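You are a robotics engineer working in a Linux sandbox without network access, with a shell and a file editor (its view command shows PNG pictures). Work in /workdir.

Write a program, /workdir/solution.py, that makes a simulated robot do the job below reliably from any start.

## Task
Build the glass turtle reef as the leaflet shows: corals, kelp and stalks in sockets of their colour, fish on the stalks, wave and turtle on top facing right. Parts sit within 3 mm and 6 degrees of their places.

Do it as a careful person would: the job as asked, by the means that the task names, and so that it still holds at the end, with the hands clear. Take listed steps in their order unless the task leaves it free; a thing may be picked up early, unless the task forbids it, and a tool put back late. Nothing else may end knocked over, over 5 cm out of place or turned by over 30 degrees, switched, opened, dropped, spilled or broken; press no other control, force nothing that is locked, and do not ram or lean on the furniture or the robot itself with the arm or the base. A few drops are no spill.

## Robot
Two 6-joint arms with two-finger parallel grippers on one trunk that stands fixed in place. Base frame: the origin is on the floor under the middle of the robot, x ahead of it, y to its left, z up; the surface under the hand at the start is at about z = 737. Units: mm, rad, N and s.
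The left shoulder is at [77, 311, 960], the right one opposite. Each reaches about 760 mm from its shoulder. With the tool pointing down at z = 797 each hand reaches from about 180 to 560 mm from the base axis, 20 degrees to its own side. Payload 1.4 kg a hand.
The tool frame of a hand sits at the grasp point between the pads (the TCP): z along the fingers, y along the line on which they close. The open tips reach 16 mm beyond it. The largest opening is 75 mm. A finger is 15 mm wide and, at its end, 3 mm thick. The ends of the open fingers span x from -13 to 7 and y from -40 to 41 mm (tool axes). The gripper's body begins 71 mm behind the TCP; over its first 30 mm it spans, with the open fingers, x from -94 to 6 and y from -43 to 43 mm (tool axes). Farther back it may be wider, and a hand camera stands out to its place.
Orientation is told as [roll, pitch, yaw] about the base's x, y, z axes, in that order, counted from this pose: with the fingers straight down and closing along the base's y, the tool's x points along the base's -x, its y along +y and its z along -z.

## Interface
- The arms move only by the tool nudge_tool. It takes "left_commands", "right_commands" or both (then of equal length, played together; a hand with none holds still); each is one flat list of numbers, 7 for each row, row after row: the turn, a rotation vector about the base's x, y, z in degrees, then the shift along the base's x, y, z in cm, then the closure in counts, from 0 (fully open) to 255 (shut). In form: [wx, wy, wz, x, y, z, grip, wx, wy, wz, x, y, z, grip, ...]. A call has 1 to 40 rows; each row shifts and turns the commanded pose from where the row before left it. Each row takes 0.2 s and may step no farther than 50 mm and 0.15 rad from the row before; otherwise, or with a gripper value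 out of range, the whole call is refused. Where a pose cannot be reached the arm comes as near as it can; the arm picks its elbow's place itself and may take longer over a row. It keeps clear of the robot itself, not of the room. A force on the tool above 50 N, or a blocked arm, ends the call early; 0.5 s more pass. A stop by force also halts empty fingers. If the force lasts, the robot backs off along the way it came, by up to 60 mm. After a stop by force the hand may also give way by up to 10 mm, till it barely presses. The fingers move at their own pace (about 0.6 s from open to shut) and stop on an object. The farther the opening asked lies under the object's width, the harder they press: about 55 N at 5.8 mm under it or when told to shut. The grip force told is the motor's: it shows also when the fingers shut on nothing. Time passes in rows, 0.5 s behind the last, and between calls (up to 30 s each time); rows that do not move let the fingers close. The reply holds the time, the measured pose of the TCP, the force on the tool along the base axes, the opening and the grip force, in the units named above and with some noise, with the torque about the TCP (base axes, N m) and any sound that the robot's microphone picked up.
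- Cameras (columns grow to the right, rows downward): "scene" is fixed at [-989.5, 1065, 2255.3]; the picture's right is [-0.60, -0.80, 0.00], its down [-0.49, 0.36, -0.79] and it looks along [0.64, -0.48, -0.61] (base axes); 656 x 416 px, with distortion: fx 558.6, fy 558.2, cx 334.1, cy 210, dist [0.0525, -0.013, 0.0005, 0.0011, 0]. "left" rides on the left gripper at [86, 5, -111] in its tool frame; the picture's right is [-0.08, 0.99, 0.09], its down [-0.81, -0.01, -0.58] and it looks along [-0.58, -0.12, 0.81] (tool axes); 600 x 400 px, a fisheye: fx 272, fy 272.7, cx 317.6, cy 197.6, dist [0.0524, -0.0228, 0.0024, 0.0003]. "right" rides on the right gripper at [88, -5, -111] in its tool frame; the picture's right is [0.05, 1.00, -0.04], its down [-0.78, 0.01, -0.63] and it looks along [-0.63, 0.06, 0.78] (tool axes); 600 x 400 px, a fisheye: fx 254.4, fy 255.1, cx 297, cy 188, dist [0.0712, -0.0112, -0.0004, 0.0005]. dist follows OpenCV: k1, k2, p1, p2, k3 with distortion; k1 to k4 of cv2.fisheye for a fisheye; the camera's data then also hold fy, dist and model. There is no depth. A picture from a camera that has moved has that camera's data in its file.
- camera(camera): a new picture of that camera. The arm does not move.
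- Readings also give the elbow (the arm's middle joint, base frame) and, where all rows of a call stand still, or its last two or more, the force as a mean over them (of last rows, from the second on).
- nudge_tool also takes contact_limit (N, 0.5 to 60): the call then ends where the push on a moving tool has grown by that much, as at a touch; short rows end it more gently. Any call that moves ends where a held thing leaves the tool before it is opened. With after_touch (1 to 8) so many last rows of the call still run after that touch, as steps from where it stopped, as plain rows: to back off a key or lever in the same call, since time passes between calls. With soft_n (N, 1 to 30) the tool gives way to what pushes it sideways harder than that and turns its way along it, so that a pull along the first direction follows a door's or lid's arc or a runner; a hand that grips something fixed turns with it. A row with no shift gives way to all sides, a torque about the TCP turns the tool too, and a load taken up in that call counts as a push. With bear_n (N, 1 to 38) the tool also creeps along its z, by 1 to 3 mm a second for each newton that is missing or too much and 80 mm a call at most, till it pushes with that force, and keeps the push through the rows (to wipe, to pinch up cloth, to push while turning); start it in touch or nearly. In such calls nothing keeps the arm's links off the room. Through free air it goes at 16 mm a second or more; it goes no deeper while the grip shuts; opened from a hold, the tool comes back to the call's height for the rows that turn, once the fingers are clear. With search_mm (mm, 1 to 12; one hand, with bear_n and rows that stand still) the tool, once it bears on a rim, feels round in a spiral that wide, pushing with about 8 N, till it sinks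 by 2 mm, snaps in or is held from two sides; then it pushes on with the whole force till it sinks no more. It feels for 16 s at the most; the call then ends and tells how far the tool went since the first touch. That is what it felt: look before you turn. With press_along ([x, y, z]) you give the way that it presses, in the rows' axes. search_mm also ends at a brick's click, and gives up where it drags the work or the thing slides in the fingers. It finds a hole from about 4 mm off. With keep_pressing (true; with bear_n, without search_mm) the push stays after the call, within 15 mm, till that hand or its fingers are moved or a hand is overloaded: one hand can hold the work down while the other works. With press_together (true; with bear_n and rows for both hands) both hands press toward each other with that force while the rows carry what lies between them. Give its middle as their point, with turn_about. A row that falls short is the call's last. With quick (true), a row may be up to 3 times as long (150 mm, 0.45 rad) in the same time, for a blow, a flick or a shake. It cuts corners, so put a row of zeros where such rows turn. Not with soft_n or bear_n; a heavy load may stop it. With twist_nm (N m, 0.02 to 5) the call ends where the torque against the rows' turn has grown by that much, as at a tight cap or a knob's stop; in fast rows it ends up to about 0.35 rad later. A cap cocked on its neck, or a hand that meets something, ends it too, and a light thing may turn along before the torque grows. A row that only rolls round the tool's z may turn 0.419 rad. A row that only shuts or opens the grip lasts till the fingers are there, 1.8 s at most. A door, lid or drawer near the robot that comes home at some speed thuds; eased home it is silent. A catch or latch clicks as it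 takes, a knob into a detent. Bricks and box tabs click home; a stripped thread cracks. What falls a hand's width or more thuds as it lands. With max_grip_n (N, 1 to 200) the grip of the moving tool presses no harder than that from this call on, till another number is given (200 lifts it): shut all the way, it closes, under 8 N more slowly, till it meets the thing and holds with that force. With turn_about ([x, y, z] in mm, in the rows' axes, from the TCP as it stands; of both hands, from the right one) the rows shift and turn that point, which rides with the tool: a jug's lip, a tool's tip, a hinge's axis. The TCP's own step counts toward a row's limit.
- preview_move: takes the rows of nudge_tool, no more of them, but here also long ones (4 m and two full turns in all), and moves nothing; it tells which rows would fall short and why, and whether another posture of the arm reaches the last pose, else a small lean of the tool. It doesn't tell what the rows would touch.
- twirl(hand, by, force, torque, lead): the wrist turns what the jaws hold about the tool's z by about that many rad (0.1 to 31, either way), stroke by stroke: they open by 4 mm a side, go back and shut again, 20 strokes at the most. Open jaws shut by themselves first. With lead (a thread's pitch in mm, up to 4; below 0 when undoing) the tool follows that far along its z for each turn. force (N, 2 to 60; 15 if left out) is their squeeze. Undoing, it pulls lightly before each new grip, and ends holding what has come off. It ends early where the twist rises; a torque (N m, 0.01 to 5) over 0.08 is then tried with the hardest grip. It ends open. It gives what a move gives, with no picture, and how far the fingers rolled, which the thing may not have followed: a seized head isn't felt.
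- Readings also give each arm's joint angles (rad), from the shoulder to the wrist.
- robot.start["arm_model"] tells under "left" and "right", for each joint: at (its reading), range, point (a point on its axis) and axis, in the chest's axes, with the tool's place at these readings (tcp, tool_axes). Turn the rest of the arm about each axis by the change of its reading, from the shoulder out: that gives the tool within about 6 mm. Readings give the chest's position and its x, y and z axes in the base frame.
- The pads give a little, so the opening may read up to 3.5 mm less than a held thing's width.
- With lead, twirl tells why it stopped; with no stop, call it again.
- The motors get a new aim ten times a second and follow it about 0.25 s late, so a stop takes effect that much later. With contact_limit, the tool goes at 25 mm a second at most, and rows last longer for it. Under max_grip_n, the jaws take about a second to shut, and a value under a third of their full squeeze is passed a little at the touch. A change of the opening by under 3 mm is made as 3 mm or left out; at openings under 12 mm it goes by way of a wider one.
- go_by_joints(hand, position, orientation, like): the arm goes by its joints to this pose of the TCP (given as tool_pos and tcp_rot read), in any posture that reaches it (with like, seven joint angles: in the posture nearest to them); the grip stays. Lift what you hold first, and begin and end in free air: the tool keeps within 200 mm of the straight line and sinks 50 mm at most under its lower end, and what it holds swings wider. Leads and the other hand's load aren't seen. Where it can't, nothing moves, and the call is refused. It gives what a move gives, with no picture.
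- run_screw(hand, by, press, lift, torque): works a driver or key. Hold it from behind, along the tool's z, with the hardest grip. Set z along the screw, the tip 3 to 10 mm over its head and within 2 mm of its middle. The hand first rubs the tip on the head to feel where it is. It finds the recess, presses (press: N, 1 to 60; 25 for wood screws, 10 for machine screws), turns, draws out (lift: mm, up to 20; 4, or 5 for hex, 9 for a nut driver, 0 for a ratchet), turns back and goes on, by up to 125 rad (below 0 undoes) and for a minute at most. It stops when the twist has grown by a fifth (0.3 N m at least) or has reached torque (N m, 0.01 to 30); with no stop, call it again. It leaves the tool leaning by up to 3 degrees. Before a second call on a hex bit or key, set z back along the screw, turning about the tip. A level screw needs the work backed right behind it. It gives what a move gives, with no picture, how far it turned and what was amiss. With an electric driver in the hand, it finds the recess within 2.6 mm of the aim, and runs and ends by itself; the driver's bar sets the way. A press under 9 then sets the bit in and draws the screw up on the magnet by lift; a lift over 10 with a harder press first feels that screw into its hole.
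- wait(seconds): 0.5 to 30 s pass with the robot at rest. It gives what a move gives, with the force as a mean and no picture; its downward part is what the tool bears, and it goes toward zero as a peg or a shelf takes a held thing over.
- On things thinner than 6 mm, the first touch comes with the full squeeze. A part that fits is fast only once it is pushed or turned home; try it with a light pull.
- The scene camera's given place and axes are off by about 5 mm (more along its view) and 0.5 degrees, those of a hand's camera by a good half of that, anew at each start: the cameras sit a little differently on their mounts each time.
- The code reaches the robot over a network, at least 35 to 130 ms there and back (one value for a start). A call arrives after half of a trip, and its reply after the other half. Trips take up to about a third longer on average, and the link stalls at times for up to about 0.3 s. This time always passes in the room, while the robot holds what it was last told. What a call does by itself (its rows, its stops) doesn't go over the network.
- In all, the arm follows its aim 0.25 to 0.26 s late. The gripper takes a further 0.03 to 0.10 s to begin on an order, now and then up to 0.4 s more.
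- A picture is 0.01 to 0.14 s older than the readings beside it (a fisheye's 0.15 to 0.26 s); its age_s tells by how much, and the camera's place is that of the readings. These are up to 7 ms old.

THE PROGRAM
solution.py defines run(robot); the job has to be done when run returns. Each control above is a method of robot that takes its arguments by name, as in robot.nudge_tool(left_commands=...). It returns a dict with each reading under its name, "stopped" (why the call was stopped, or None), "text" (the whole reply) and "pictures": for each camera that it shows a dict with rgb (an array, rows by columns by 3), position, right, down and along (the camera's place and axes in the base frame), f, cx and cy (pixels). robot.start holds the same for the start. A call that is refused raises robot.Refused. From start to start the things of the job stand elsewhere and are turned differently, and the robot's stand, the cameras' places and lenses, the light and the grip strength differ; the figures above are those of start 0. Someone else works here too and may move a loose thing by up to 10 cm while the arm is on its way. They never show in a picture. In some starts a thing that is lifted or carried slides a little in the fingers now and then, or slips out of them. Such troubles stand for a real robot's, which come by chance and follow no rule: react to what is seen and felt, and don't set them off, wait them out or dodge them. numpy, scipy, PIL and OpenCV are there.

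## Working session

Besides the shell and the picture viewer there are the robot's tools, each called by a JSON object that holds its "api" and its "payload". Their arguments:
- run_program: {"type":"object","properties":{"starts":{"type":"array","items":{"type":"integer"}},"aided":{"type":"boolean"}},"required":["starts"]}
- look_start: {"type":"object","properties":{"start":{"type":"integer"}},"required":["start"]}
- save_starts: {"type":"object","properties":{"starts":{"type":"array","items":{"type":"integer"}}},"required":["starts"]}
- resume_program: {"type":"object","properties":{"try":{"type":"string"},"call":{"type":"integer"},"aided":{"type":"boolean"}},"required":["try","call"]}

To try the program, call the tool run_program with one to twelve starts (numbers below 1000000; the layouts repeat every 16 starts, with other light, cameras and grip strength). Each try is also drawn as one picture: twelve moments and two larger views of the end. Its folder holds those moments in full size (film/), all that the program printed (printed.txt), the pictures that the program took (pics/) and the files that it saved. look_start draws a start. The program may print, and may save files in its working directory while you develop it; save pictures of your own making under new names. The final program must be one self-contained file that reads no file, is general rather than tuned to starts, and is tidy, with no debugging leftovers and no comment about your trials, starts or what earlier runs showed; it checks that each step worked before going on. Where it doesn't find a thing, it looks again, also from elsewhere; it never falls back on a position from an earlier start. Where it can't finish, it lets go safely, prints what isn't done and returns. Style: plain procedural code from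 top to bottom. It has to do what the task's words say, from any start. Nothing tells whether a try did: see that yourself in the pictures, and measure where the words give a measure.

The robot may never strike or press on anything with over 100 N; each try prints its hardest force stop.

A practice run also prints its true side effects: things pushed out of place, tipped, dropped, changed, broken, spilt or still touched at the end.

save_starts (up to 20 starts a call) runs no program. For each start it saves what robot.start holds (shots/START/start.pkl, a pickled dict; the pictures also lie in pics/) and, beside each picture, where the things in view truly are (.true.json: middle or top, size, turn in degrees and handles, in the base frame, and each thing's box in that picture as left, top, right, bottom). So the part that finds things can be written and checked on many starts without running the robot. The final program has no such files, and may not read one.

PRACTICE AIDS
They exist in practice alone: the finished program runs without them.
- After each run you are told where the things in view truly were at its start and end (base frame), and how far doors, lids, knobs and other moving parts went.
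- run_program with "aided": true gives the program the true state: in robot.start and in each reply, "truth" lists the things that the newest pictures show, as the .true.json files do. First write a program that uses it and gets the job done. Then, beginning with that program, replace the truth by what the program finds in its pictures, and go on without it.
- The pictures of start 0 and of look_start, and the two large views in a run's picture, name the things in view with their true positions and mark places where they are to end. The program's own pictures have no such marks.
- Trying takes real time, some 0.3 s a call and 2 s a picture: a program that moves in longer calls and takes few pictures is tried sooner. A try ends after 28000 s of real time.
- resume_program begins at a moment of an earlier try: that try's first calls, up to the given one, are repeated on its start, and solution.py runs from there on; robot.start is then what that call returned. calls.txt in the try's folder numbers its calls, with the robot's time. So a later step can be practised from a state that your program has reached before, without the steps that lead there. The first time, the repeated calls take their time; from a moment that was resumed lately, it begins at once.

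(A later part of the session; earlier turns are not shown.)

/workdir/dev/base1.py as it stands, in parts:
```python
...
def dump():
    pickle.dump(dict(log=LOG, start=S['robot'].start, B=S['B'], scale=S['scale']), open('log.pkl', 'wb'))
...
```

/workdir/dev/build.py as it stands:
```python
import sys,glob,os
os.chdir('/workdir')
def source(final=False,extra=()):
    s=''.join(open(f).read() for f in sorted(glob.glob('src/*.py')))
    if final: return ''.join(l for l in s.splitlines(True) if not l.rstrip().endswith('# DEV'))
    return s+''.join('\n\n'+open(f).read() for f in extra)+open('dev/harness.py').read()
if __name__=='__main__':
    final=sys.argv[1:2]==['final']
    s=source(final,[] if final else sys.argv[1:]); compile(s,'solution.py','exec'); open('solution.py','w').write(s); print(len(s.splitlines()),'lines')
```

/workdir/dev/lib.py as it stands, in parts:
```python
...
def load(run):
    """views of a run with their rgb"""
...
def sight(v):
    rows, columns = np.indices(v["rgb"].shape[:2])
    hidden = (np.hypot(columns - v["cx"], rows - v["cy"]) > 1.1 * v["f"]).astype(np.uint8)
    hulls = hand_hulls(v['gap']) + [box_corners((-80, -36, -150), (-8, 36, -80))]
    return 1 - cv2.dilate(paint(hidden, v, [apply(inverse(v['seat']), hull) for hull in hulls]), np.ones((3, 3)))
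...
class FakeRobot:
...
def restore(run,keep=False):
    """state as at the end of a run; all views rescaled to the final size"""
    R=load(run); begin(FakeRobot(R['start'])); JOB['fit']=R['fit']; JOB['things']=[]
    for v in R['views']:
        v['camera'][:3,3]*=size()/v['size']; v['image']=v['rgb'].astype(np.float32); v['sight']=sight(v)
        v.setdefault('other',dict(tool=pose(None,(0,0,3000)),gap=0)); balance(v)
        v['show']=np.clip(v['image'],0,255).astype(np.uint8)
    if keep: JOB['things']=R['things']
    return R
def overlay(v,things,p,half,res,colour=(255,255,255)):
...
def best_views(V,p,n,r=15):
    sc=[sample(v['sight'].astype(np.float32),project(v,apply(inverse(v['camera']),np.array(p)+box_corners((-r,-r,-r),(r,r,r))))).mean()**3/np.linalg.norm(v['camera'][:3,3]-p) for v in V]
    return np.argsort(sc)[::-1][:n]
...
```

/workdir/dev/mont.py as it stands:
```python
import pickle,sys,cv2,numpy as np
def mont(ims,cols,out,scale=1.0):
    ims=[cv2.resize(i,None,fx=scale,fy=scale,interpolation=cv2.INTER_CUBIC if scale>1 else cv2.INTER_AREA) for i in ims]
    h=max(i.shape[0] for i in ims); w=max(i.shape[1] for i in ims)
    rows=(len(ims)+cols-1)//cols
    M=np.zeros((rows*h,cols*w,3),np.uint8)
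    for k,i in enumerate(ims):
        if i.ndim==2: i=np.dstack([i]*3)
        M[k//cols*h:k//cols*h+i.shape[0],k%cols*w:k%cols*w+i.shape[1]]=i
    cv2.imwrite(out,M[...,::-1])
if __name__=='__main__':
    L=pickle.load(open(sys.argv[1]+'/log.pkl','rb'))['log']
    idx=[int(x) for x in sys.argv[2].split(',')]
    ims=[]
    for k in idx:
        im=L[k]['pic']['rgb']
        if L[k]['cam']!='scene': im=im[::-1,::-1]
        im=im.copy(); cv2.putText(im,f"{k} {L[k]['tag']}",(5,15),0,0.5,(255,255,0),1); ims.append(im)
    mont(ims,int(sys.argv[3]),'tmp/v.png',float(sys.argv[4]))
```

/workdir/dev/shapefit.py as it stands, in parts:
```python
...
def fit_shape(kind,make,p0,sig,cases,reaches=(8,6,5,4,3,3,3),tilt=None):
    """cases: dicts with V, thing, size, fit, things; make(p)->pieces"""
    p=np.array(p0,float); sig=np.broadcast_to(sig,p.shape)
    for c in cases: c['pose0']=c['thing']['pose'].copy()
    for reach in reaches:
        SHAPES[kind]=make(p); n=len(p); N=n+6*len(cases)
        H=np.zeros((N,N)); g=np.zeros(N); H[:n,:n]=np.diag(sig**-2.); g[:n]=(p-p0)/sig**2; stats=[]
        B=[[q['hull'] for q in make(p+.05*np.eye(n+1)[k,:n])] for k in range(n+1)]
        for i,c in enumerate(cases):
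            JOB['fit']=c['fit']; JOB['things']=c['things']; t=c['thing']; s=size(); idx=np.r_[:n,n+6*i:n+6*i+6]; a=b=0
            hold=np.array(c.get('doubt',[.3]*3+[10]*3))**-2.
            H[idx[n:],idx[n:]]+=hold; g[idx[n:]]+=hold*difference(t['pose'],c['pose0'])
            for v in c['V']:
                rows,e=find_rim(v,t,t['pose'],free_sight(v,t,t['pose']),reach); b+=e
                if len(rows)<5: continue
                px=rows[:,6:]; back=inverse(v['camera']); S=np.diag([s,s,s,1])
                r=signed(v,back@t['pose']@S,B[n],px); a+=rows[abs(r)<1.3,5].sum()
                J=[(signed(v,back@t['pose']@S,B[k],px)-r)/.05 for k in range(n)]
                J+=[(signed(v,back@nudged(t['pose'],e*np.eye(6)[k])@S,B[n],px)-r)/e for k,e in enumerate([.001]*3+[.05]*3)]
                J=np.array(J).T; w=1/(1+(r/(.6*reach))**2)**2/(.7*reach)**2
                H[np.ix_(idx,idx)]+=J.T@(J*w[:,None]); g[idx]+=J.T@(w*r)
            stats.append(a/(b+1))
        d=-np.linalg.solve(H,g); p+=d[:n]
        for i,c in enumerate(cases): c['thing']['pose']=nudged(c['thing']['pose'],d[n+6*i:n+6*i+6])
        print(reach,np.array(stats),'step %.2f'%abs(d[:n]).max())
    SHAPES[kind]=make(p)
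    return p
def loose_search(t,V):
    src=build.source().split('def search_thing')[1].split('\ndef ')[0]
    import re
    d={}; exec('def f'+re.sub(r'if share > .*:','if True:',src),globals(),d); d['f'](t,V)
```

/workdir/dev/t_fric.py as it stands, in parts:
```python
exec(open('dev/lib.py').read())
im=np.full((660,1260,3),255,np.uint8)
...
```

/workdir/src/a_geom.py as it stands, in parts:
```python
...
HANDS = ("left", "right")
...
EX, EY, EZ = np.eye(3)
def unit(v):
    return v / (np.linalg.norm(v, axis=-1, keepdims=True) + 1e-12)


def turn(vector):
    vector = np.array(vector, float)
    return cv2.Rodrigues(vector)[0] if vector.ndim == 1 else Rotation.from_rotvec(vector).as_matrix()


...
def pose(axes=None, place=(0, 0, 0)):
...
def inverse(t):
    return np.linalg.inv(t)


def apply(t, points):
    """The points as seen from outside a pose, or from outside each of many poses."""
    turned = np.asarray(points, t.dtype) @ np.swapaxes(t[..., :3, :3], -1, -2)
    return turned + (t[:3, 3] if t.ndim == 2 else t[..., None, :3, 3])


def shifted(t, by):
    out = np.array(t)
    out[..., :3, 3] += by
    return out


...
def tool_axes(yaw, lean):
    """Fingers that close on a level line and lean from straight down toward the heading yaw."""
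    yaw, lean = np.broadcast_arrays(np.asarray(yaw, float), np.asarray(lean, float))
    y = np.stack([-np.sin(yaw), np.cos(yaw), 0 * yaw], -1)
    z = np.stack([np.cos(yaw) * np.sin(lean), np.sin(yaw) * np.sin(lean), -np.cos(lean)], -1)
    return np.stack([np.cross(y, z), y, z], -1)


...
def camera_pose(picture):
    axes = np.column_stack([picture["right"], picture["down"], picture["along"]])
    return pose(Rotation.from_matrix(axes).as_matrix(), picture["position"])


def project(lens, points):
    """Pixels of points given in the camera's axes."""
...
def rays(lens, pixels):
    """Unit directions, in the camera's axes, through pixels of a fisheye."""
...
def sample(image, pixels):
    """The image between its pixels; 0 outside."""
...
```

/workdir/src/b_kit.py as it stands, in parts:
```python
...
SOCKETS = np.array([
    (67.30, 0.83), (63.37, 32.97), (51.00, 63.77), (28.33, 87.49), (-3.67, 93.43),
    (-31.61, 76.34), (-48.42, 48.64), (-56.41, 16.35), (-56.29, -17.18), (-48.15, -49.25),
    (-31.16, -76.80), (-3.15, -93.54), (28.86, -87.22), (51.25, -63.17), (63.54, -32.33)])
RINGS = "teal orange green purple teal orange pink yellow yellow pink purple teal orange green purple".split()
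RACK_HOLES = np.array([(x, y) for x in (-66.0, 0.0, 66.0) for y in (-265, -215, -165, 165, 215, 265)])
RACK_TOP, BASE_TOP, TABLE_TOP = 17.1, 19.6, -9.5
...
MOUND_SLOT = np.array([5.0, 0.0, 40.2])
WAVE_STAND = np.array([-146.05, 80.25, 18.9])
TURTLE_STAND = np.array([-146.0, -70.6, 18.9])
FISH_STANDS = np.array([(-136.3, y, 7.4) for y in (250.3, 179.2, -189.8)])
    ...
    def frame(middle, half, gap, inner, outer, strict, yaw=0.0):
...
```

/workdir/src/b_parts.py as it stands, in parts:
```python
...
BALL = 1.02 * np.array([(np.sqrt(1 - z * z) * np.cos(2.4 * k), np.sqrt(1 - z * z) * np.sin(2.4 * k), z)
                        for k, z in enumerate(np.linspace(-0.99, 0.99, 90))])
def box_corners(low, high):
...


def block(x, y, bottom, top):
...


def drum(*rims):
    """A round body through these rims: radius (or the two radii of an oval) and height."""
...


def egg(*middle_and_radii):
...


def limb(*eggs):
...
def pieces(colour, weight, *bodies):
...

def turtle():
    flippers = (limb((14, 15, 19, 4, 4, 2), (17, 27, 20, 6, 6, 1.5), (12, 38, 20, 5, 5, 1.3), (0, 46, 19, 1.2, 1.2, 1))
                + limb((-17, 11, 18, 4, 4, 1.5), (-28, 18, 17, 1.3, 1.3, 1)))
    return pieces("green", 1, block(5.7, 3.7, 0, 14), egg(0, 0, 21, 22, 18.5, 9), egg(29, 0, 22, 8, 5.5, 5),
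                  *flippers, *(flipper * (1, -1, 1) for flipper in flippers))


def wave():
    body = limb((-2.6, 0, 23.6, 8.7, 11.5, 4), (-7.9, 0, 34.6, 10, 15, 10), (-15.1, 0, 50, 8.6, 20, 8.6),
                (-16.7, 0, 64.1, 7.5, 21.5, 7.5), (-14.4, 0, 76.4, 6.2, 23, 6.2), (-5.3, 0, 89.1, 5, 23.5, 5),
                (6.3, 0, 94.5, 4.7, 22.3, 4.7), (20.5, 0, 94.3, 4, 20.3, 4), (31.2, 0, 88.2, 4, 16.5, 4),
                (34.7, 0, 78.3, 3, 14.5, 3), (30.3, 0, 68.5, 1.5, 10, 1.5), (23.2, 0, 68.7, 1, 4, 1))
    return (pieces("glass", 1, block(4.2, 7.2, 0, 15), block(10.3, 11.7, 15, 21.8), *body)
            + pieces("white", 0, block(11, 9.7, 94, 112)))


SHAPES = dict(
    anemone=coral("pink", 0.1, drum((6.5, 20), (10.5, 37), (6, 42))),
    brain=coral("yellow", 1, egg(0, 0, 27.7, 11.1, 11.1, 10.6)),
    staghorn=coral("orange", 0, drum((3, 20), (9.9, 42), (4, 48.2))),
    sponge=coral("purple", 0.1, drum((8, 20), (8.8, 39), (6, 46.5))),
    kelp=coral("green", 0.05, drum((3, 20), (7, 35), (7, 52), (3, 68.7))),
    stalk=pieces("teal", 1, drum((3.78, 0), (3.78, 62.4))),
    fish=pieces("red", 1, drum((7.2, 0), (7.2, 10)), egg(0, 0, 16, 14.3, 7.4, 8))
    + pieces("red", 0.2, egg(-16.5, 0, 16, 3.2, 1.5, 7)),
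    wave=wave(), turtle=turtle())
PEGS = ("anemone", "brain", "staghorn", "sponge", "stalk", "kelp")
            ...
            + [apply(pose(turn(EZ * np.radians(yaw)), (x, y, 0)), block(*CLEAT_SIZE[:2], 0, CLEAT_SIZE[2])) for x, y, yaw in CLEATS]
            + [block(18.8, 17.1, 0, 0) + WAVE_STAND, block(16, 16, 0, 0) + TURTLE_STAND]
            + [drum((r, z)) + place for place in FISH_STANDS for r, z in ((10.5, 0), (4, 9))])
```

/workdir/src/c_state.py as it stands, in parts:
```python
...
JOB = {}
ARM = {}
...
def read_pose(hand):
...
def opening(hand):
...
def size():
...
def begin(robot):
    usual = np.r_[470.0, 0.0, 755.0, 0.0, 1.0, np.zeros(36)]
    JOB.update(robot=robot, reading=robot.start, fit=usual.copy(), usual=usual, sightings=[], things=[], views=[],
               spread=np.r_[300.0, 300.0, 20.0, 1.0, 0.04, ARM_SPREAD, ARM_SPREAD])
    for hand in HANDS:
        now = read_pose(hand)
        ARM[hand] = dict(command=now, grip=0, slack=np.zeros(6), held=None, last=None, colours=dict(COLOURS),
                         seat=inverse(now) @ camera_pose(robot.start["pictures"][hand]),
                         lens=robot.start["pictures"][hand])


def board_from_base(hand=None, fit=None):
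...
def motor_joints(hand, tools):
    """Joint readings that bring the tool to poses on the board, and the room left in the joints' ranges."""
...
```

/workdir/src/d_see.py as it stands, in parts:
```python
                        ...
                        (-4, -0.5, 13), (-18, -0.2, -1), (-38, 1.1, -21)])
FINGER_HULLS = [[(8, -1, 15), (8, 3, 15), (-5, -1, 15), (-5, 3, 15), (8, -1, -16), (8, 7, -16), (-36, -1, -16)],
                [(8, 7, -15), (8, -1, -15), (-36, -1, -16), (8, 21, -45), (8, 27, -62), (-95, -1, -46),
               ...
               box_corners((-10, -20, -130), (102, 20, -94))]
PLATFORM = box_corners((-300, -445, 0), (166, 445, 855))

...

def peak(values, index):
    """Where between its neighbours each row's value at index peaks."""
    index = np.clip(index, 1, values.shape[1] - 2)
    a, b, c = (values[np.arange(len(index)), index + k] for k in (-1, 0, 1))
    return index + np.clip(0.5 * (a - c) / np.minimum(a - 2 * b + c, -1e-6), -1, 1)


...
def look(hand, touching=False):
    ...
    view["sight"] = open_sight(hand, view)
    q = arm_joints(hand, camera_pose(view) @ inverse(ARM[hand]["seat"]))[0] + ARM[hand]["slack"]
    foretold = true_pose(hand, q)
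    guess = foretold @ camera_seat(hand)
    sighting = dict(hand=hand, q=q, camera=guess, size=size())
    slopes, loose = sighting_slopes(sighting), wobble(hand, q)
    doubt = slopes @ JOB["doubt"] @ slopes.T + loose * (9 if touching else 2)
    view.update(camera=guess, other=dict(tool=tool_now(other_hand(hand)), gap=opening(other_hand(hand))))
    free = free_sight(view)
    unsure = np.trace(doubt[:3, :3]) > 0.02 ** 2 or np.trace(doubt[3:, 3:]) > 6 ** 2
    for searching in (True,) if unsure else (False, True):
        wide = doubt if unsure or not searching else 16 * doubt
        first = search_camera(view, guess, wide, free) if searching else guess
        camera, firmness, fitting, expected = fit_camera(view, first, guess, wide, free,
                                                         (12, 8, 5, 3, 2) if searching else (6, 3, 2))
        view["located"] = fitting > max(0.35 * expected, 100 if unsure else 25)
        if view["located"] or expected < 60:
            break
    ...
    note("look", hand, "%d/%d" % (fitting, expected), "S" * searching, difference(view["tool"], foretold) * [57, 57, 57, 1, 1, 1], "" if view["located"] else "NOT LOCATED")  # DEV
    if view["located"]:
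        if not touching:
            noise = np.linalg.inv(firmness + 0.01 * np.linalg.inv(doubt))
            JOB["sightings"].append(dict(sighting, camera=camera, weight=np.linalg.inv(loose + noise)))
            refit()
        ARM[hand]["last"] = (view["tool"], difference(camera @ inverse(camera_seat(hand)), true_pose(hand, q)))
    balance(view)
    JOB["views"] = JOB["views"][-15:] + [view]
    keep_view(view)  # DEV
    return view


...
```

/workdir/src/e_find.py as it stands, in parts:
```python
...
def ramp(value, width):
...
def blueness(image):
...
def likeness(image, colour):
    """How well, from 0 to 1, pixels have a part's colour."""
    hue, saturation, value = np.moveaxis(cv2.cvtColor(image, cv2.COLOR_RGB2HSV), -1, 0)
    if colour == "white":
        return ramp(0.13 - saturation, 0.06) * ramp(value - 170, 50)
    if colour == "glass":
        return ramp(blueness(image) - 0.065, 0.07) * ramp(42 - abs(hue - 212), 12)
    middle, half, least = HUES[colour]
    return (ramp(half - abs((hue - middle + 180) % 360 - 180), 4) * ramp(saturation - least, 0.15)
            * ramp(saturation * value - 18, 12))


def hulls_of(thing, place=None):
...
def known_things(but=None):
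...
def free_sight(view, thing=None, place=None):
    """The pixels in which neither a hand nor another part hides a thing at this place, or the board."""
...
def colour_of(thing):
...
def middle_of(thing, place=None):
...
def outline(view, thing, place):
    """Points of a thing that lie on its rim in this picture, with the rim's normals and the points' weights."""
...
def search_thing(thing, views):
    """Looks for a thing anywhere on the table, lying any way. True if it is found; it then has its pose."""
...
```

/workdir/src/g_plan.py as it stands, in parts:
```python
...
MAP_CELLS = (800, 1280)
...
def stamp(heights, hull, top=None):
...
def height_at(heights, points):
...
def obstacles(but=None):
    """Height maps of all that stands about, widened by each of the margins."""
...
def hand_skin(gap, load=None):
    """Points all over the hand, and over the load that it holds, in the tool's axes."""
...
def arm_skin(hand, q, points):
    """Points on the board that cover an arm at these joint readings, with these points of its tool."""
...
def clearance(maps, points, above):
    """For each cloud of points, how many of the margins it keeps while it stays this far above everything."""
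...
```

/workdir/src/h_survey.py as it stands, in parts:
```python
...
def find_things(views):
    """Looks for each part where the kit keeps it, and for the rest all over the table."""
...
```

View /workdir/tmp/m.png

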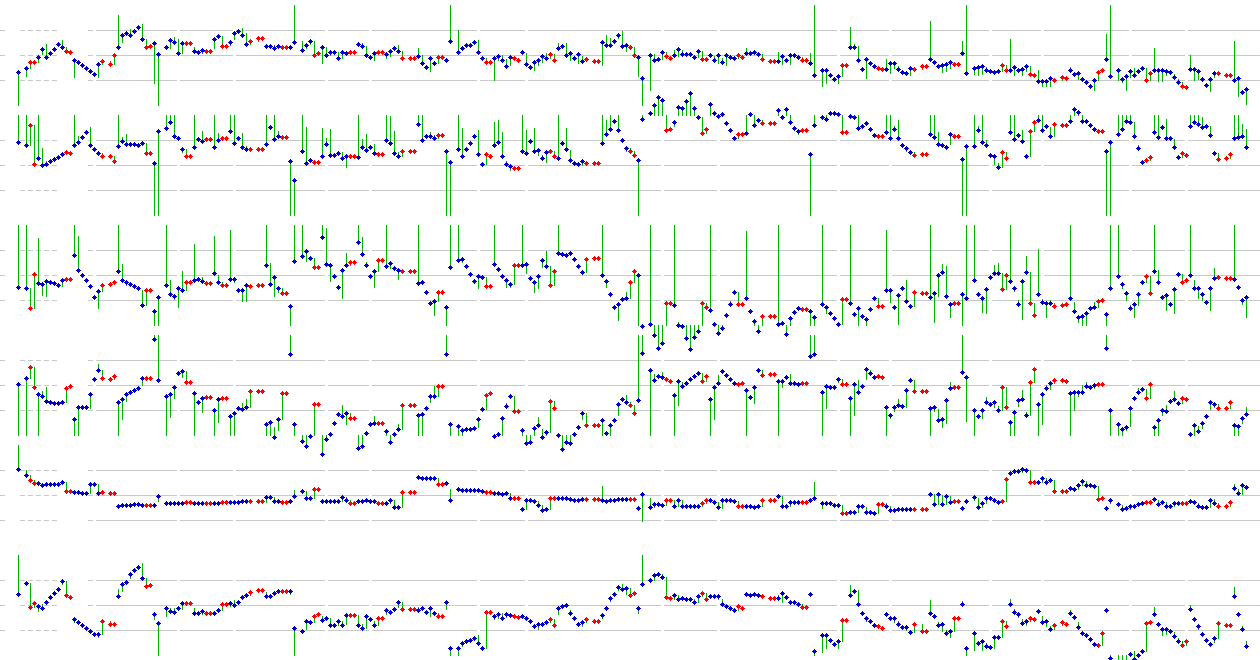

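```bash
cd /workdir
python3 - <<'E'
import re
def sub(f,a,b,n=1):
    s=open(f).read(); assert a in s,(f,a); open(f,'w').write(s.replace(a,b) if n==0 else s.replace(a,b,n))
f='src/b_parts.py'
s=open(f).read()
s=s[:s.index('def turtle():')]+'''def turtle():
    flippers = (limb((16.1, 16.4, 20.8, 4.2, 4.2, 2.7), (17.3, 27.2, 19.8, 5.4, 5.4, 2.1),
                     (12, 37.9, 18.6, 4.8, 4.8, 1), (0, 46.6, 16.2, 1.2, 1.2, 0.7))
                + limb((-18.9, 12.9, 19.1, 5.1, 5.1, 1.6), (-27.7, 19.6, 16.4, 2, 2, 0.8)))
    return pieces("green", 1, block(5.2, 3.6, 0, 12), block(9, 8, 12, 15), egg(0.2, 0, 22.4, 23.1, 18, 8.2),
                  egg(28.8, 0, 25.4, 8.8, 5.4, 5.8), *flippers, *(flipper * (1, -1, 1) for flipper in flippers))


def fish():
    tail = np.r_[box_corners((-14.5, -1.5, 14.6), (-14, 1.5, 18.6)), box_corners((-19.2, -1, 11.3), (-19, 1, 21.7))]
    return pieces("red", 1, drum((7.1, 0), (7.1, 9.1)), egg(0, 0, 16.6, 14.5, 7.4, 8), tail)


def wave():
    body = limb((-0.7, 0, 23.6, 8.7, 11.5, 4), (-6, 0, 34.6, 10, 15, 10), (-13.2, 0, 50, 8.6, 20, 8.6),
                (-14.8, 0, 64.1, 7.5, 21.5, 7.5), (-12.5, 0, 76.4, 6.2, 23, 6.2), (-3.4, 0, 89.1, 5, 23.5, 5),
                (8.2, 0, 94.5, 4.7, 22.3, 4.7), (22.4, 0, 94.3, 4, 20.3, 4), (33.1, 0, 88.2, 4, 16.5, 4),
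                (36.6, 0, 78.3, 3, 14.5, 3), (32.2, 0, 68.5, 1.5, 10, 1.5), (25.1, 0, 68.7, 1, 4, 1))
    return (pieces("glass", 1, block(4.2, 7.3, 0, 15), block(10.3, 11.7, 15, 21.8), *body)
            + pieces("white", 0, block(10.6, 9.4, -17, 0) + SADDLE))


SADDLE = np.array([3.75, 0.0, 111.3])
'''+s[s.index('SHAPES = dict('):]
s=s.replace('''    fish=pieces("red", 1, drum((7.2, 0), (7.2, 10)), egg(0, 0, 16, 14.3, 7.4, 8))
    + pieces("red", 0.2, egg(-16.5, 0, 16, 3.2, 1.5, 7)),
    wave=wave()''','''    fish=fish(), wave=wave()''').replace('block(16, 16, 0, 0) + TURTLE','block(12.5, 13.5, 0, 0) + TURTLE').replace('(4, 9))','(3.6, 7.3))')
open(f,'w').write(s)

f='src/d_see.py'
sub(f,'''[[(8, -1, 15), (8, 3, 15), (-5, -1, 15), (-5, 3, 15), (8, -1, -16), (8, 7, -16), (-36, -1, -16)],''','''[[(7, -0.5, 14.3), (7, 3, 14.3), (-8, -0.5, 14.3), (-8, 3, 14.3), (8, -1, -16), (8, 7, -16), (-36, -1, -16)],''')
sub(f,'PLATFORM = box_corners((-300, -445, 0), (166, 445, 855))','PLATFORM = box_corners((-300, -445, 0), (162, 445, 853))')
sub(f,'''def peak(values''','''def past_platform(view):
    """The pixels that look past the robot's own platform."""
    camera = inverse(board_from_base()) @ view["camera"]
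    normal = np.cross(PLATFORM[-1] - camera[:3, 3], EY) @ camera[:3, :3]
    return (ARM[view["hand"]]["rays"] @ unit(normal) > 0.02) | (camera[2, 3] < PLATFORM[-1, 2])


def peak(values''')
sub(f,'''    free = free_sight(view)
    unsure''','''    view["sight"] *= past_platform(view)
    free = free_sight(view)
    unsure''')
sub('src/c_state.py','''        now = read_pose(hand)
''','''        now, lens = read_pose(hand), robot.start["pictures"][hand]
        pixels = np.indices(lens["rgb"].shape[:2])[::-1].transpose(1, 2, 0)
''')
sub('src/c_state.py','''seat=inverse(now) @ camera_pose(robot.start["pictures"][hand]),
                         lens=robot.start["pictures"][hand])''','''seat=inverse(now) @ camera_pose(lens), lens=lens, rays=rays(lens, pixels))''')
sub('src/c_state.py','''sightings=[], things=[], views=[],
''','''sightings=[],
               things=[dict(kind=kind, pose=None, hand=None, spot=None, goal=None) for kind, _ in leaflet()],
''')
sub(f,'''    JOB["views"] = JOB["views"][-15:] + [view]
''','')
sub('dev/lib.py',"v['sight']=sight(v)","v['sight']=sight(v)*past_platform(v)")
E
cat >> src/b_parts.py <<'E'
DEPTHS = dict(dict.fromkeys(PEGS, 12.6), stalk=14.0, fish=8.0, wave=15.0, turtle=12.0)


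def leaflet():
    """The leaflet's steps in their order: each part, and where its foot enters and which way it faces."""
    pegs = [(kind, pose(None, np.r_[SOCKETS[k], BASE_TOP])) for kind in PEGS for k in np.argsort(-SOCKETS[:, 0])
            if RINGS[k] == SHAPES[kind][0]["colour"]]
    top = BASE_TOP - DEPTHS["stalk"] + SHAPES["stalk"][0]["hull"][:, 2].max()
    fishes = [("fish", pose(turn(EZ * np.radians(yaw)), np.r_[SOCKETS[k], top])) for k, yaw in ((0, 90), (4, 180), (11, 0))]
    mound = pose(turn(-EZ * np.pi / 2), MOUND_SLOT)
    return pegs + fishes + [("wave", mound), ("turtle", mound @ pose(None, SADDLE - EZ * DEPTHS["wave"]))]
E
cat > dev/t4.py <<'E'
exec(open('dev/lib.py').read())
for st in (29,22,25):
    R=restore('runs/014_start22' if st==22 else st,True); V=R['views'][:10]; t=[t for t in JOB['things'] if t['kind']=='wave'][0]; print(st,search_thing(t,V))
E
python3 dev/t4.py
```

```text
[0]    guess 1.1 0.40 [ 0.07 -0.87  0.48]
[0]    guess 1.0 0.44 [-0.04 -0.92  0.38]
[0]    guess 1.0 0.29 [ 0.07 -0.99  0.14]
[0]    guess 0.8 0.29 [-0.05 -0.99  0.14]
[0] search wave [-215.95   44.9    23.33] share 0.44 [-220.34  111.17   -3.87] up [-0.04 -0.92  0.38] x [ 0.81 -0.26 -0.53]
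29 True
[0]    guess 1.4 0.55 [0.86 0.48 0.17]
[0]    guess 1.3 0.52 [0.85 0.48 0.21]
[0]    guess 1.1 0.54 [0.86 0.47 0.18]
[0]    guess 0.7 0.23 [0.86 0.5  0.11]
[0]    guess 0.6 0.32 [-0.48 -0.65 -0.58]
[0] search wave [-218.35  112.3    13.38] share 0.55 [-281.     81.37   -1.84] up [0.86 0.48 0.17] x [-0.44  0.87 -0.2 ]
22 True
[0]    guess 2.6 0.28 [ 0.46 -0.87  0.18]
[0]    guess 2.5 0.49 [ 0.56 -0.82  0.14]
[0]    guess 2.4 0.21 [-0.58  0.72 -0.38]
[0]    guess 2.4 0.44 [ 0.52 -0.84  0.15]
[0] search wave [-112.65  106.15   22.05] share 0.49 [-134.73  151.53   14.19] up [ 0.56 -0.82  0.14] x [ 0.83  0.55 -0.12]
25 True
```

```bash
cd /workdir; cat > dev/ed.py <<'E'
def sub(f,a,b,n=1):
    f=f if '/' in f else __import__('glob').glob(f'/workdir/src/{f}*.py')[0]
    s=open(f).read(); assert a in s,(f,a); open(f,'w').write(s.replace(a,b) if n==0 else s.replace(a,b,n))
def redef(name,text):
    """replaces a top-level function, wherever it is"""
    import glob,re
    for f in glob.glob('/workdir/src/*.py'):
        s=open(f).read(); m=re.search(r'^def %s\(.*?(?=\n\n\n|\n?\Z)'%name,s,re.S|re.M)
        if m:
            open(f,'w').write(s[:m.start()]+text.strip('\n')+s[m.end():] if text else s[:m.start()-3]+s[m.end():]); return
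    assert 0,name
E
python3 - <<'E'
exec(open('dev/ed.py').read())
sub('b_parts','''SADDLE = np.array([3.75, 0.0, 111.3])
''','''def saddle_creases():
    """Points on the edges of the wave's white saddle: place, direction and the normals of the two faces."""
    rows = []
    for k in range(4):
        out, along = turn(EZ * k * np.pi / 2).T[:2]
        for half, side in (((10.6, 9.4, 0), out), ((5.4, 3.8, 0), EZ)):
            for t in np.linspace(-0.85, 0.85, int(1.5 * half[0])):
                rows.append(np.r_[SADDLE + (out + t * along) * half, along, EZ, side])
        rows += [np.r_[SADDLE + (out + along) * (10.6, 9.4, 0) - EZ * down, EZ, out, along] for down in range(1, 11)]
    return np.array(rows)


SADDLE = np.array([3.75, 0.0, 111.3])
CREASES = saddle_creases()
''')
redef('find_rim','''
def creases(view, place):
    """The same for the edges of the wave's saddle that face the camera."""
    local, points = inverse(view["camera"]) @ place, CREASES[:, :3] * size()
    toward = unit(inverse(local)[:3, 3] - points)
    along = unit(project(view, apply(local, points + 0.1 * CREASES[:, 3:6])) - project(view, apply(local, points)))
    facing = np.maximum((toward * CREASES[:, 6:9]).sum(1), (toward * CREASES[:, 9:]).sum(1)) > 0.2
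    return np.c_[points, along[:, ::-1] * (1, -1), np.ones(len(points))][facing]


def find_edges(view, rows, colour, place, free, reach):
    """Those of these points that show, each with the pixel where its edge is seen, and the weight of all in sight."""
    pixels, normals = project(view, apply(inverse(view["camera"]) @ place, rows[:, :3])), rows[:, 3:5]
    steps = np.arange(-reach - 2, reach + 2.01, 0.5)
    grid = pixels[:, None] + normals[:, None] * steps[:, None]
    visible = sample(free, grid) > 0.99
    expected = visible[:, len(steps) // 2]
    if not expected.any():
        return np.zeros((0, 8)), 0
    profile = sum(sample(view["image"], grid + normals[:, None, ::-1] * (k, -k)) for k in (-1, 0, 1)) / 3
    inside = likeness(profile, colour)
    good = inside[:, :-8] + inside[:, 8:] * (1 if colour == "white" else -1) > 0.3
    if colour == "glass":
        slope = 150 * (blueness(profile[:, 2:-6]) - blueness(profile[:, 6:-2]))
    else:
        slope = np.linalg.norm(profile[:, 2:-6] - profile[:, 6:-2], axis=2)
    good &= visible[:, :-8] & visible[:, 8:]
    good &= slope >= ndimage.maximum_filter1d(slope, 3, axis=1, mode="constant", cval=1e9)
    score = good * slope * np.exp(-0.5 * (steps[4:-4] / (0.7 * reach)) ** 2)
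    seen = pixels + normals * (steps[4] + 0.5 * peak(slope, score.argmax(1)))[:, None]
    return np.c_[rows, seen][expected & (score.max(1) > 4)], rows[expected, 5].sum()


def find_rim(view, thing, place, free, reach):
    found = [find_edges(view, outline(view, thing, place), colour_of(thing), place, free, reach)]
    if thing["kind"] == "wave" and reach < 6:
        found.append(find_edges(view, creases(view, place), "white", place, free, reach))
    return np.vstack([rows for rows, _ in found]), sum(expected for _, expected in found)
''')
sub('e_find','return ramp(0.13 - saturation, 0.06) * ramp(value - 170, 50)','return ramp(0.17 - saturation, 0.06) * ramp(value - 110, 40)')
E
cat > dev/sf_wave.py <<'E'
exec(open('dev/shapefit.py').read())
E=np.array([(-0.7,23.6,8.7,11.5),(-6,34.6,10,15),(-13.2,50,8.6,20),(-14.8,64.1,7.5,21.5),(-12.5,76.4,6.2,23),(-3.4,89.1,5,23.5),(8.2,94.5,4.7,22.3),(22.4,94.3,4,20.3),(33.1,88.2,4,16.5),(36.6,78.3,3,14.5),(32.2,68.5,1.5,10),(25.1,68.7,1,4)])
def make(p):
    e=p[:48].reshape(-1,4); fx,fy,tz,fz=p[48:]
    body=limb(*[(x,0,z,a,b,a if k else 4) for k,(x,z,a,b) in enumerate(e)])
    return pieces('glass',1,block(4.2,7.3,0,tz),block(fx,fy,tz,fz),*body)+pieces('white',0,block(10.6,9.4,-17,0)+SADDLE)
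p0=np.r_[E.ravel(),10.3,11.7,15,21.8]; cases=[]
for st in ('runs/011_start39','runs/011_start27','runs/015_start17','runs/015_start25',16,26,28):
    V=restore(st)['views']; V=[v for i,v in enumerate(V) if v['located'] and np.linalg.norm(v['camera'][:3,3]-V[i-1]['camera'][:3,3])>25]
    t=dict(kind='wave',pose=None,hand=None); JOB['things']=[t]; note=lambda *a:0; loose_search(t,V[:16]); print(st,t['pose'][2,:3],t['pose'][:3,3])
    cases.append(dict(V=[V[i] for i in best_views(V,middle_of(t),7,35)],thing=t,fit=JOB['fit'],things=[t]))
    if t['pose'][2,2]>.9:
        a=np.arctan2(*t['pose'][1::-1,0]); t['pose']=pose(turn(EZ*a),t['pose'][:3,3]*[1,1,0]); cases[-1]['doubt']=[1e-4,1e-4,.3,10,10,.01]
p=fit_shape('wave',make,p0,np.r_[np.tile([1,1,1,2],12),.5,.5,.5,.5],cases,reaches=(5,4,3,3,3,3))
print(p[:48].reshape(-1,4).round(1).tolist(),p[48:])
ims=[]
for c in cases: print(c['thing']['pose'][2,:3])
for c in cases[:3]:
    JOB['fit']=c['fit']; t=c['thing']
    for v in c['V'][:4]: ims.append(overlay(v,[t],middle_of(t),68,2.2))
mont(ims,4,'tmp/m.png')
E
time python3 dev/sf_wave.py
```

```text
runs/011_start39 [0.01 0.   1.  ] [-181.09   88.45    0.28]
runs/011_start27 [ 0.93  0.22 -0.3 ] [-174.23  182.21   32.15]
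runs/015_start17 [-0.19  0.98  0.11] [-137.08  -22.16   14.05]
runs/015_start25 [-0.1   0.98  0.19] [-132.42  157.11    9.92]
16 [-0.12  0.99  0.11] [-154.78   28.05   14.38]
26 [-0.15  0.98  0.12] [-199.22   32.63   15.12]
28 [ 0.01 -0.03  1.  ] [-216.8   125.13  -12.79]
5 [0.26 0.44 0.45 0.33 0.48 0.38 0.1 ] step 1.03
4 [0.3  0.47 0.47 0.37 0.52 0.42 0.12] step 0.34
3 [0.32 0.47 0.47 0.38 0.53 0.42 0.13] step 0.32
3 [0.32 0.48 0.47 0.38 0.53 0.42 0.13] step 0.25
3 [0.32 0.49 0.47 0.39 0.53 0.42 0.13] step 0.22
3 [0.32 0.49 0.48 0.38 0.53 0.42 0.13] step 0.17
[[-0.9, 23.5, 8.3, 11.3], [-5.9, 35.0, 9.8, 14.2], [-12.5, 49.7, 9.0, 19.7], [-14.3, 63.5, 6.4, 21.7], [-11.5, 76.0, 6.6, 22.9], [-3.1, 89.0, 5.2, 23.1], [8.0, 94.6, 3.8, 22.4], [22.7, 95.2, 2.8, 20.1], [34.0, 88.2, 4.2, 17.1], [37.9, 78.0, 3.1, 14.5], [33.3, 68.7, 0.6, 10.2], [25.4, 68.5, 1.1, 2.5]] [10.4  11.56 16.   22.44]
[0. 0. 1.]
[ 0.93  0.2  -0.31]
[-0.18  0.98  0.11]
[-0.1   0.98  0.19]
[-0.15  0.98  0.12]
[-0.13  0.98  0.13]
[-0.  0.  1.]
real	0m31.216s
user	0m42.435s
sys	0m0.623s
```

View /workdir/tmp/m.png

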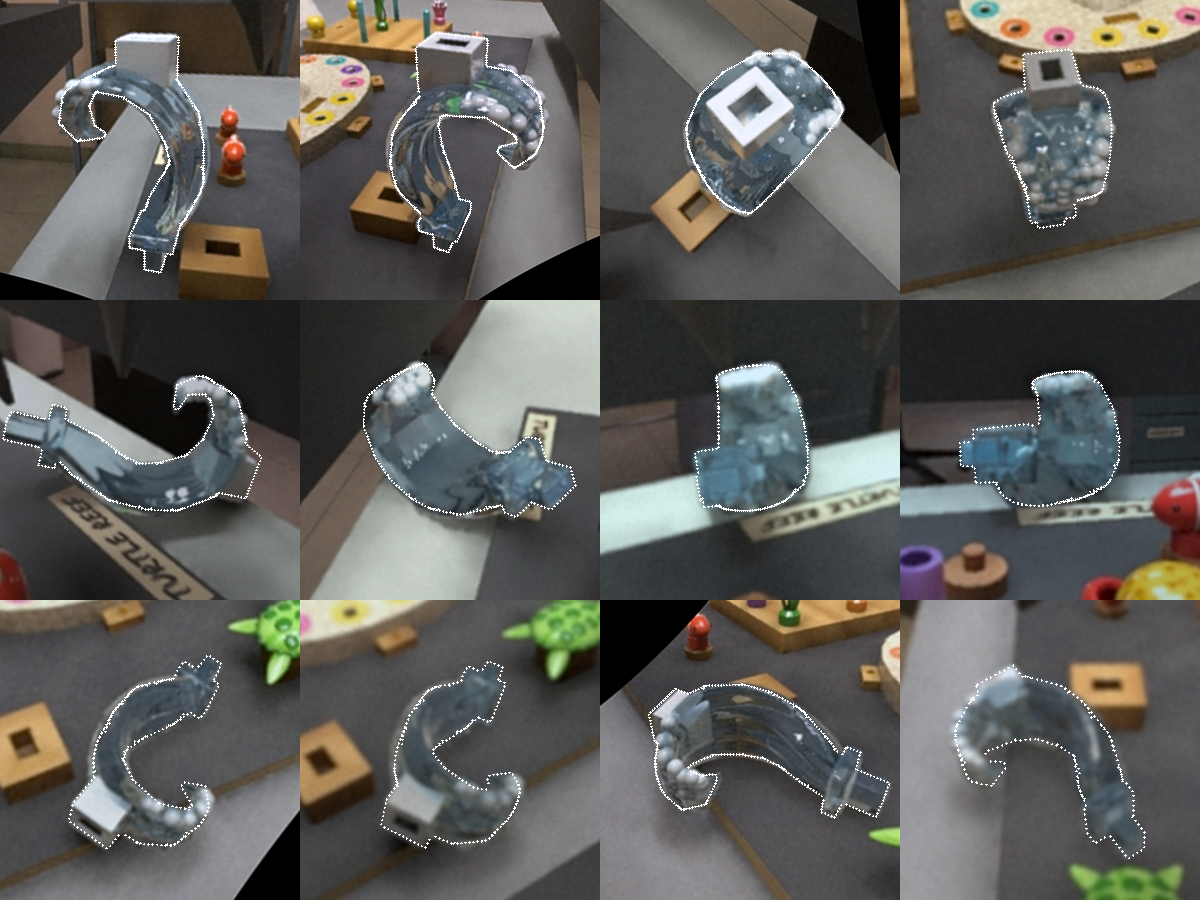

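```bash
cd /workdir; cat > src/i_grip.py <<'E'


# ---------------------------------------------------------------- choosing a grip
# A handle is a place where a part can be pinched: its middle, the heading across which the fingers close,
# its width, and what speaks against it. A grip is the tool's pose on a handle, in the part's frame.

HANDLES = dict(
    anemone=[((0, 0, 31), 0, 20.2, 0)], brain=[((0, 0, 27), 0, 22.2, 0)], staghorn=[((0, 0, 30), 0, 18.4, 0)],
    sponge=[((0, 0, 26), 0, 16.4, 0)], kelp=[((0, 0, 33), 0, 15, 0), ((0, 0, 48), 0, 15, 0.5)],
    stalk=[((0, 0, 32), 0, 7.2, 0), ((0, 0, 50), 0, 7.2, 0.3)],
    fish=[((0, 0, 14), 0, 14.5, 0), ((-2.3, 0, 16), 90, 33.5, 2.5), ((0, 0, 2), 0, 14.2, 3), ((0, 0, 1), 90, 14.2, 3)],
    wave=[((3.75, 0, 107), 90, 21.2, 0), ((3.75, 0, 110), 90, 21.2, 0.5), ((3.75, 0, 107), 0, 18.7, 0.2),
          ((3.75, 0, 110), 0, 18.7, 0.7), ((0, 0, 16), 90, 20.6, 1), ((0, 0, 16), 0, 23.2, 1), ((0, 0, 6), 90, 8.4, 1),
          ((0, 0, 6), 0, 14.6, 1), ((-14.5, 6, 62), 90, 15, 2), ((-14.5, -6, 62), 90, 15, 2), ((-9, 0, 81), 0, 46, 2.5)],
    turtle=[((-2, 0, 22), 0, 35, 0), ((7, 0, 23), 90, 60, 2.5), ((0, 0, 3), 0, 7.2, 3), ((0, 0, 3), 90, 10.4, 3)])
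PAD = np.array([-1.2, 0.0, 7.5])
SPREAD = 10.0
TIGHTNESS = np.array([np.inf, 6, 3, 1.2, 0.4, 0])
DETOUR = 4.0


def spun(thing, grips):
    """Each grip at all the turns that make no difference to the part."""
    spins = np.arange(24 if thing["kind"] in PEGS else 1)[:, None] * np.pi / 12
    return pose(turn(EZ * spins)) @ grips[:, None]


def grips_of(thing):
    """A part's grips, their widths and their costs. If it is held, the last is the grip that it is held by."""
    rows, peg = [], thing["kind"] in PEGS
    for middle, heading, width, cost in HANDLES[thing["kind"]]:
        for flip in (0,) if peg else (0, 180):
            for lean in np.radians(np.arange(-90, 90.1, 7.5) if peg else np.arange(-180, 180, 15)):
                axes = tool_axes(np.radians(heading + flip), lean)
                rows.append((pose(axes, np.array(middle) * size() - axes @ PAD), width * size(),
                             cost + 0.6 * abs(np.sin(2 * lean))))
    if thing["hand"]:
        rows.append((inverse(thing["seat"]), opening(thing["hand"]), 0))
    return tuple(np.array(column) for column in zip(*rows))


def rate(thing, place, grips, widths, maps, wanted, loose=False):
    """For each hand and wanted grip on the thing at this place, what speaks against it, and the tool's best pose."""
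    tools = place @ spun(thing, grips)
    own = np.full(MAP_CELLS, -np.inf, np.float32)
    aloft = middle_of(thing, place)[2] > AIR_LEVEL
    for hull in hulls_of(thing, place):
        stamp(own, hull)
    costs, poses = np.full((2,) + tools.shape[:2], np.inf), np.array([tools, tools])
    for h, hand in enumerate(HANDS):
        q, room = motor_joints(hand, tools)
        away = -BACK_OFF * tools[..., :3, 2] if aloft else EZ * 45
        room = np.minimum(room, motor_joints(hand, shifted(tools, away))[1])
        for width in np.unique(widths):
            some = (room > 0.03) & (wanted[h] & (widths == width))[:, None]
            if not some.any():
                continue
            cloud, rise = arm_skin(hand, q[some], hand_skin(min(width + SPREAD, 75))), np.zeros(some.sum())
            if loose:
                rise = (height_at(maps[0], cloud) + 1.1 - cloud[..., 2]).max(1)
                rise = np.clip(rise, 0, np.clip(apply(tools[some], [PAD])[:, 0, 2] - cloud[..., 2].min(1) - 2.3, 0, 7))
                cloud[..., 2] += rise[:, None]
            fits = aloft | (clearance([own], cloud, 0.3) > 0)
            costs[h][some] = (TIGHTNESS[clearance(maps, cloud, 25 if aloft else 1) * fits] + 0.2 * rise
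                              + 10 * np.maximum(0.2 - room[some], 0) + (not aloft) * 2 * tools[some, 2, 1] ** 2)
            poses[h][some, 2, 3] += rise
    return costs.min(2), np.take_along_axis(poses, costs.argmin(2)[..., None, None, None], 2)[:, :, 0]


def sunk(thing, entry):
    return shifted(entry, -EZ * DEPTHS[thing["kind"]] * size())


def stands_for(thing):
    """The free holes and stands of the kit that take this part."""
    if thing["kind"] in PEGS:
        entries = [(np.r_[hole, RACK_TOP], 0) for hole in RACK_HOLES]
    elif thing["kind"] == "fish":
        entries = [(stand + EZ * DEPTHS["fish"], yaw) for stand in FISH_STANDS for yaw in range(0, 360, 45)]
    else:
        entries = [(WAVE_STAND if thing["kind"] == "wave" else TURTLE_STAND, yaw) for yaw in (-90, 90)]
    heights = obstacles(thing)[-1]
    return [pose(turn(EZ * np.radians(yaw)), place * size()) for place, yaw in entries
            if height_at(heights, place * size()) < place[2] * size() + 1]


def air_poses(thing):
    """Poses in the air between the arms, in which a part may go from hand to hand."""
    random = np.random.default_rng(0)
    middles = apply(board_from_base(), random.uniform((270, -90, 0), (420, 90, 0), (90, 3)))
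    middles[:, 2] = AIR_LEVEL + random.uniform(5, 110, 90)
    axes = Rotation.random(90, random).as_matrix()
    return pose(axes, middles - axes @ middle_of(thing, np.eye(4)))


def pair_costs(thing, grips, widths):
    """For each two grips: 0 if two hands can come to them and leave without touching the part or each other, else inf."""
    clouds = np.array([apply(grip, hand_skin(width + SPREAD)[::2]) for grip, width in zip(grips, widths)], np.float32)
    free = np.ones(len(grips), bool)
    for hull in hulls_of(thing, np.eye(4)):
        near = ((clouds > hull.min(0)) & (clouds < hull.max(0))).all(2)
        faces = ConvexHull(hull).equations
        free[np.nonzero(near)[0][(clouds[near] @ faces[:, :3].T + faces[:, 3]).max(1) < 0]] = False
        local = apply(inverse(grips), hull)
        free &= ~((local[..., 2] < 0) & (abs(local[..., 0] + 14) < 24) & (abs(local[..., 1]) > widths[:, None] / 2 + 3)).any(1)
    spans = np.array([(reach.min(0), reach.max(0)) for reach in (cloud @ BALL.T for cloud in clouds)], np.float32)
    apart = np.array([(spans[:, 0] - high).max(1) for high in spans[:, 1]])
    crossed = abs(grips[:, :3, 1] @ grips[:, :3, 1].T) < 0.3
    wide = np.maximum.outer(widths, widths) > 30
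    apart = np.maximum(apart, apart.T) + 10 * (crossed & wide)
    return np.where((apart > 4) & free & free[:, None], 8 / np.maximum(apart, 4), np.inf)


def next_move(thing, entry):
    """The first move of the cheapest way to get a thing into its place, by way of stands or the other hand if need be.

    Gives its cost, the hand that takes the thing next and the tool's pose for that, or the place to bring it to.
    """
    grips, widths, own = grips_of(thing)
    maps, every = obstacles(thing), np.ones((2, len(grips)), bool)
    if thing["hand"]:
        reached, tools = np.full(every.shape, np.inf), None
        reached[HANDS.index(thing["hand"]), -1] = 0
    else:
        reached, tools = rate(thing, thing["pose"], grips, widths, maps, every, loose=True)
    reached = reached + own
    last, last_tools = rate(thing, sunk(thing, entry), grips, widths, maps, every)
    first = np.empty(every.shape, object)
    for h, g in np.argwhere(np.isfinite(reached)):
        first[h, g] = (dict(place=last_tools[h, g] @ thing["seat"], final=True) if thing["hand"] else
                       dict(hand=HANDS[h], grip=inverse(thing["pose"]) @ tools[h, g], width=widths[g]))
    if (reached + last).min() > reached.min() + last.min() + DETOUR + 1:
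        stops = [sunk(thing, stand) for stand in stands_for(thing)]
        stops += [] if thing["kind"] in PEGS else list(air_poses(thing))
        pairs = None if thing["kind"] in PEGS else pair_costs(thing, grips, widths)
        rated = [rate(thing, stop, grips, widths, maps, every) for stop in stops]
        for _ in range(3):
            before, moves = reached.copy(), first.copy()
            for stop, (costs, poses) in zip(stops, rated):
                aloft = middle_of(thing, stop)[2] > AIR_LEVEL
                arrivals = before + costs
                for h, g in np.argwhere(np.isfinite(arrivals) & (aloft | (arrivals == arrivals.min()))):
                    onward = arrivals[h, g] + DETOUR + costs + own
                    if aloft:
                        onward[h], onward[1 - h] = np.inf, onward[1 - h] + pairs[g]
                    for k, j in np.argwhere(onward < reached):
                        reached[k, j], first[k, j] = onward[k, j], moves[h, g]
                        if moves[h, g].get("final"):
                            first[k, j] = dict(place=poses[h, g] @ thing["seat"])
                            if aloft:
                                first[k, j].update(hand=HANDS[k], grip=grips[j], width=widths[j])
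    total = reached + last
    return total.min(), first.flat[total.argmin()]
E
python3 - <<'E'
exec(open('dev/ed.py').read())
sub('i_grip','DETOUR = 4.0\n','DETOUR = 4.0\nAIR_LEVEL, BACK_OFF = 165.0, 60.0\n')
sub('b_parts','block(4.2, 7.3, 0, 15), block(10.3, 11.7, 15, 21.8)','block(4.2, 7.3, 0, 15.6), block(10.3, 11.6, 15.6, 22.2)')
sub('b_parts','wave=15.0','wave=15.6')
E
cat > dev/t_plan.py <<'E'
exec(open('dev/lib.py').read())
import time
note=lambda *a:0
def scene(st):
    f=f'tmp/scene{st}.pkl'
    run={27:'runs/011_start27',29:'runs/013_start29',22:'runs/014_start22',25:'runs/010_start25',17:'runs/009_start17'}.get(st,st)
    if os.path.exists(f):
        start,fit,things=pickle.load(open(f,'rb')); begin(FakeRobot(start)); JOB['fit']=fit; JOB['things']=things; return
    R=restore(run); JOB['things']=[dict(kind=kind, pose=None, hand=None, spot=None, goal=None) for kind, _ in leaflet()]
    find_things([v for v in R['views'] if v['located']][:14]); pickle.dump((R['start'],JOB['fit'],JOB['things']),open(f,'wb'))
def desc(t,m):
    g=m['grip']; return '%s%s/%d/w%d'%(m['hand'][0].upper(),'h' if 'place' in m else '',round(np.degrees(np.arctan2(-g[2,0],-g[2,2]))),m['width'])
if __name__=='__main__':
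  for st in map(int,sys.argv[1:]):
    scene(st); out=[]; t0=time.time()
    for t in JOB['things']:
        if t['pose'] is not None and t['kind']=='stalk' and t['pose'][2,2]<0: t['pose']=pose(None,apply(t['pose'],[0,0,62.4*size()]))
    miss=[t['kind'] for t in JOB['things'] if t['pose'] is None]; JOB['things']=known_things()
    for kind,e in leaflet():
        e=pose(e[:3,:3],e[:3,3]*size()); c=[t for t in JOB['things'] if t['kind']==kind and t['goal'] is None]
        if not c: continue
        plans=[next_move(t,e) for t in c]; k=np.argmin([p[0] for p in plans]); t=c[k]; cost,m=plans[k]; s='%s %.1f'%(kind[:4],cost); c0=cost
        for _ in range(8):
            if not np.isfinite(cost): s+=' FAIL'; break
            if 'place' in m: t['pose']=m['place']; t['hand']=None
            if m.get('final'): break
            if 'hand' in m: t['hand']=m['hand']; t['seat']=inverse(m['grip']); JOB['reading'][m['hand']+'_opening']=m['width']; s+=' '+desc(t,m)
            else: s+=' put'
            cost,m=next_move(t,e)
        t.update(pose=sunk(t,e),hand=None,goal=e)
        if c0>3 or kind in('wave','turtle'): out.append(s)
    print(st%16,'%.0fs'%(time.time()-t0),miss or '',' | '.join(out),flush=True)
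E
export OMP_NUM_THREADS=1; (python3 dev/t_plan.py 16 17 18 19 20 21 22 23 > tmp/a.txt 2>&1 & python3 dev/t_plan.py 24 25 26 27 28 29 30 > tmp/b.txt 2>&1; wait); cat tmp/a.txt tmp/b.txt
```

```text
0 20s  stag 4.0 L/53/w18 | fish 6.2 L/0/w14 put L/45/w14 | wave 12.9 L/-105/w20 Rh/90/w18 | turt 1.3 L/30/w35
1 11s  fish 3.3 L/30/w14 | wave inf FAIL | turt 1.3 L/30/w34
2 11s  wave 0.9 R/15/w20 | turt 0.9 L/30/w34
3 23s  wave 13.3 R/75/w21 Lh/120/w14 Rh/60/w21 | turt 1.3 L/30/w35
4 20s ['stalk'] brai 5.1 L/53/w21 put L/7/w21 | fish 6.2 R/0/w14 put L/45/w14 | fish inf FAIL | wave 5.9 L/-180/w14 Rh/75/w20 | turt 1.0 L/45/w34
5 11s  fish 3.0 R/30/w33 | wave inf FAIL | turt 0.3 R/15/w34
6 9s ['stalk'] wave inf FAIL | turt 0.3 R/15/w34
7 11s ['wave'] turt 0.3 R/15/w35
8 13s  brai 3.6 L/30/w22 | spon 4.2 L/38/w16 | fish 7.9 R/0/w14 put R/45/w33 | fish 3.1 R/45/w33 | wave 3.0 R/60/w46 | turt 3.0 L/60/w60
9 23s  wave 18.3 L/-90/w20 Rh/-15/w18 Lh/-105/w14 Rh/75/w20 | turt 0.9 L/15/w34
10 13s  fish inf FAIL | fish 3.1 R/45/w35 | wave 8.3 L/-90/w21 Rh/-45/w19 | turt 3.0 L/60/w63
11 29s ['stalk'] fish 6.1 L/0/w14 put L/30/w14 | fish 18.7 L/165/w14 Rh/-30/w33 put L/30/w14 | wave 6.6 L/-120/w23 Rh/75/w21 | turt 0.7 R/15/w34
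12 13s  fish 7.0 R/0/w14 put L/45/w14 | wave 1.0 L/30/w21 | turt 1.3 L/30/w35
13 12s  wave inf FAIL | turt 0.3 L/15/w35
14 12s  wave inf FAIL | turt 0.3 R/15/w35
```

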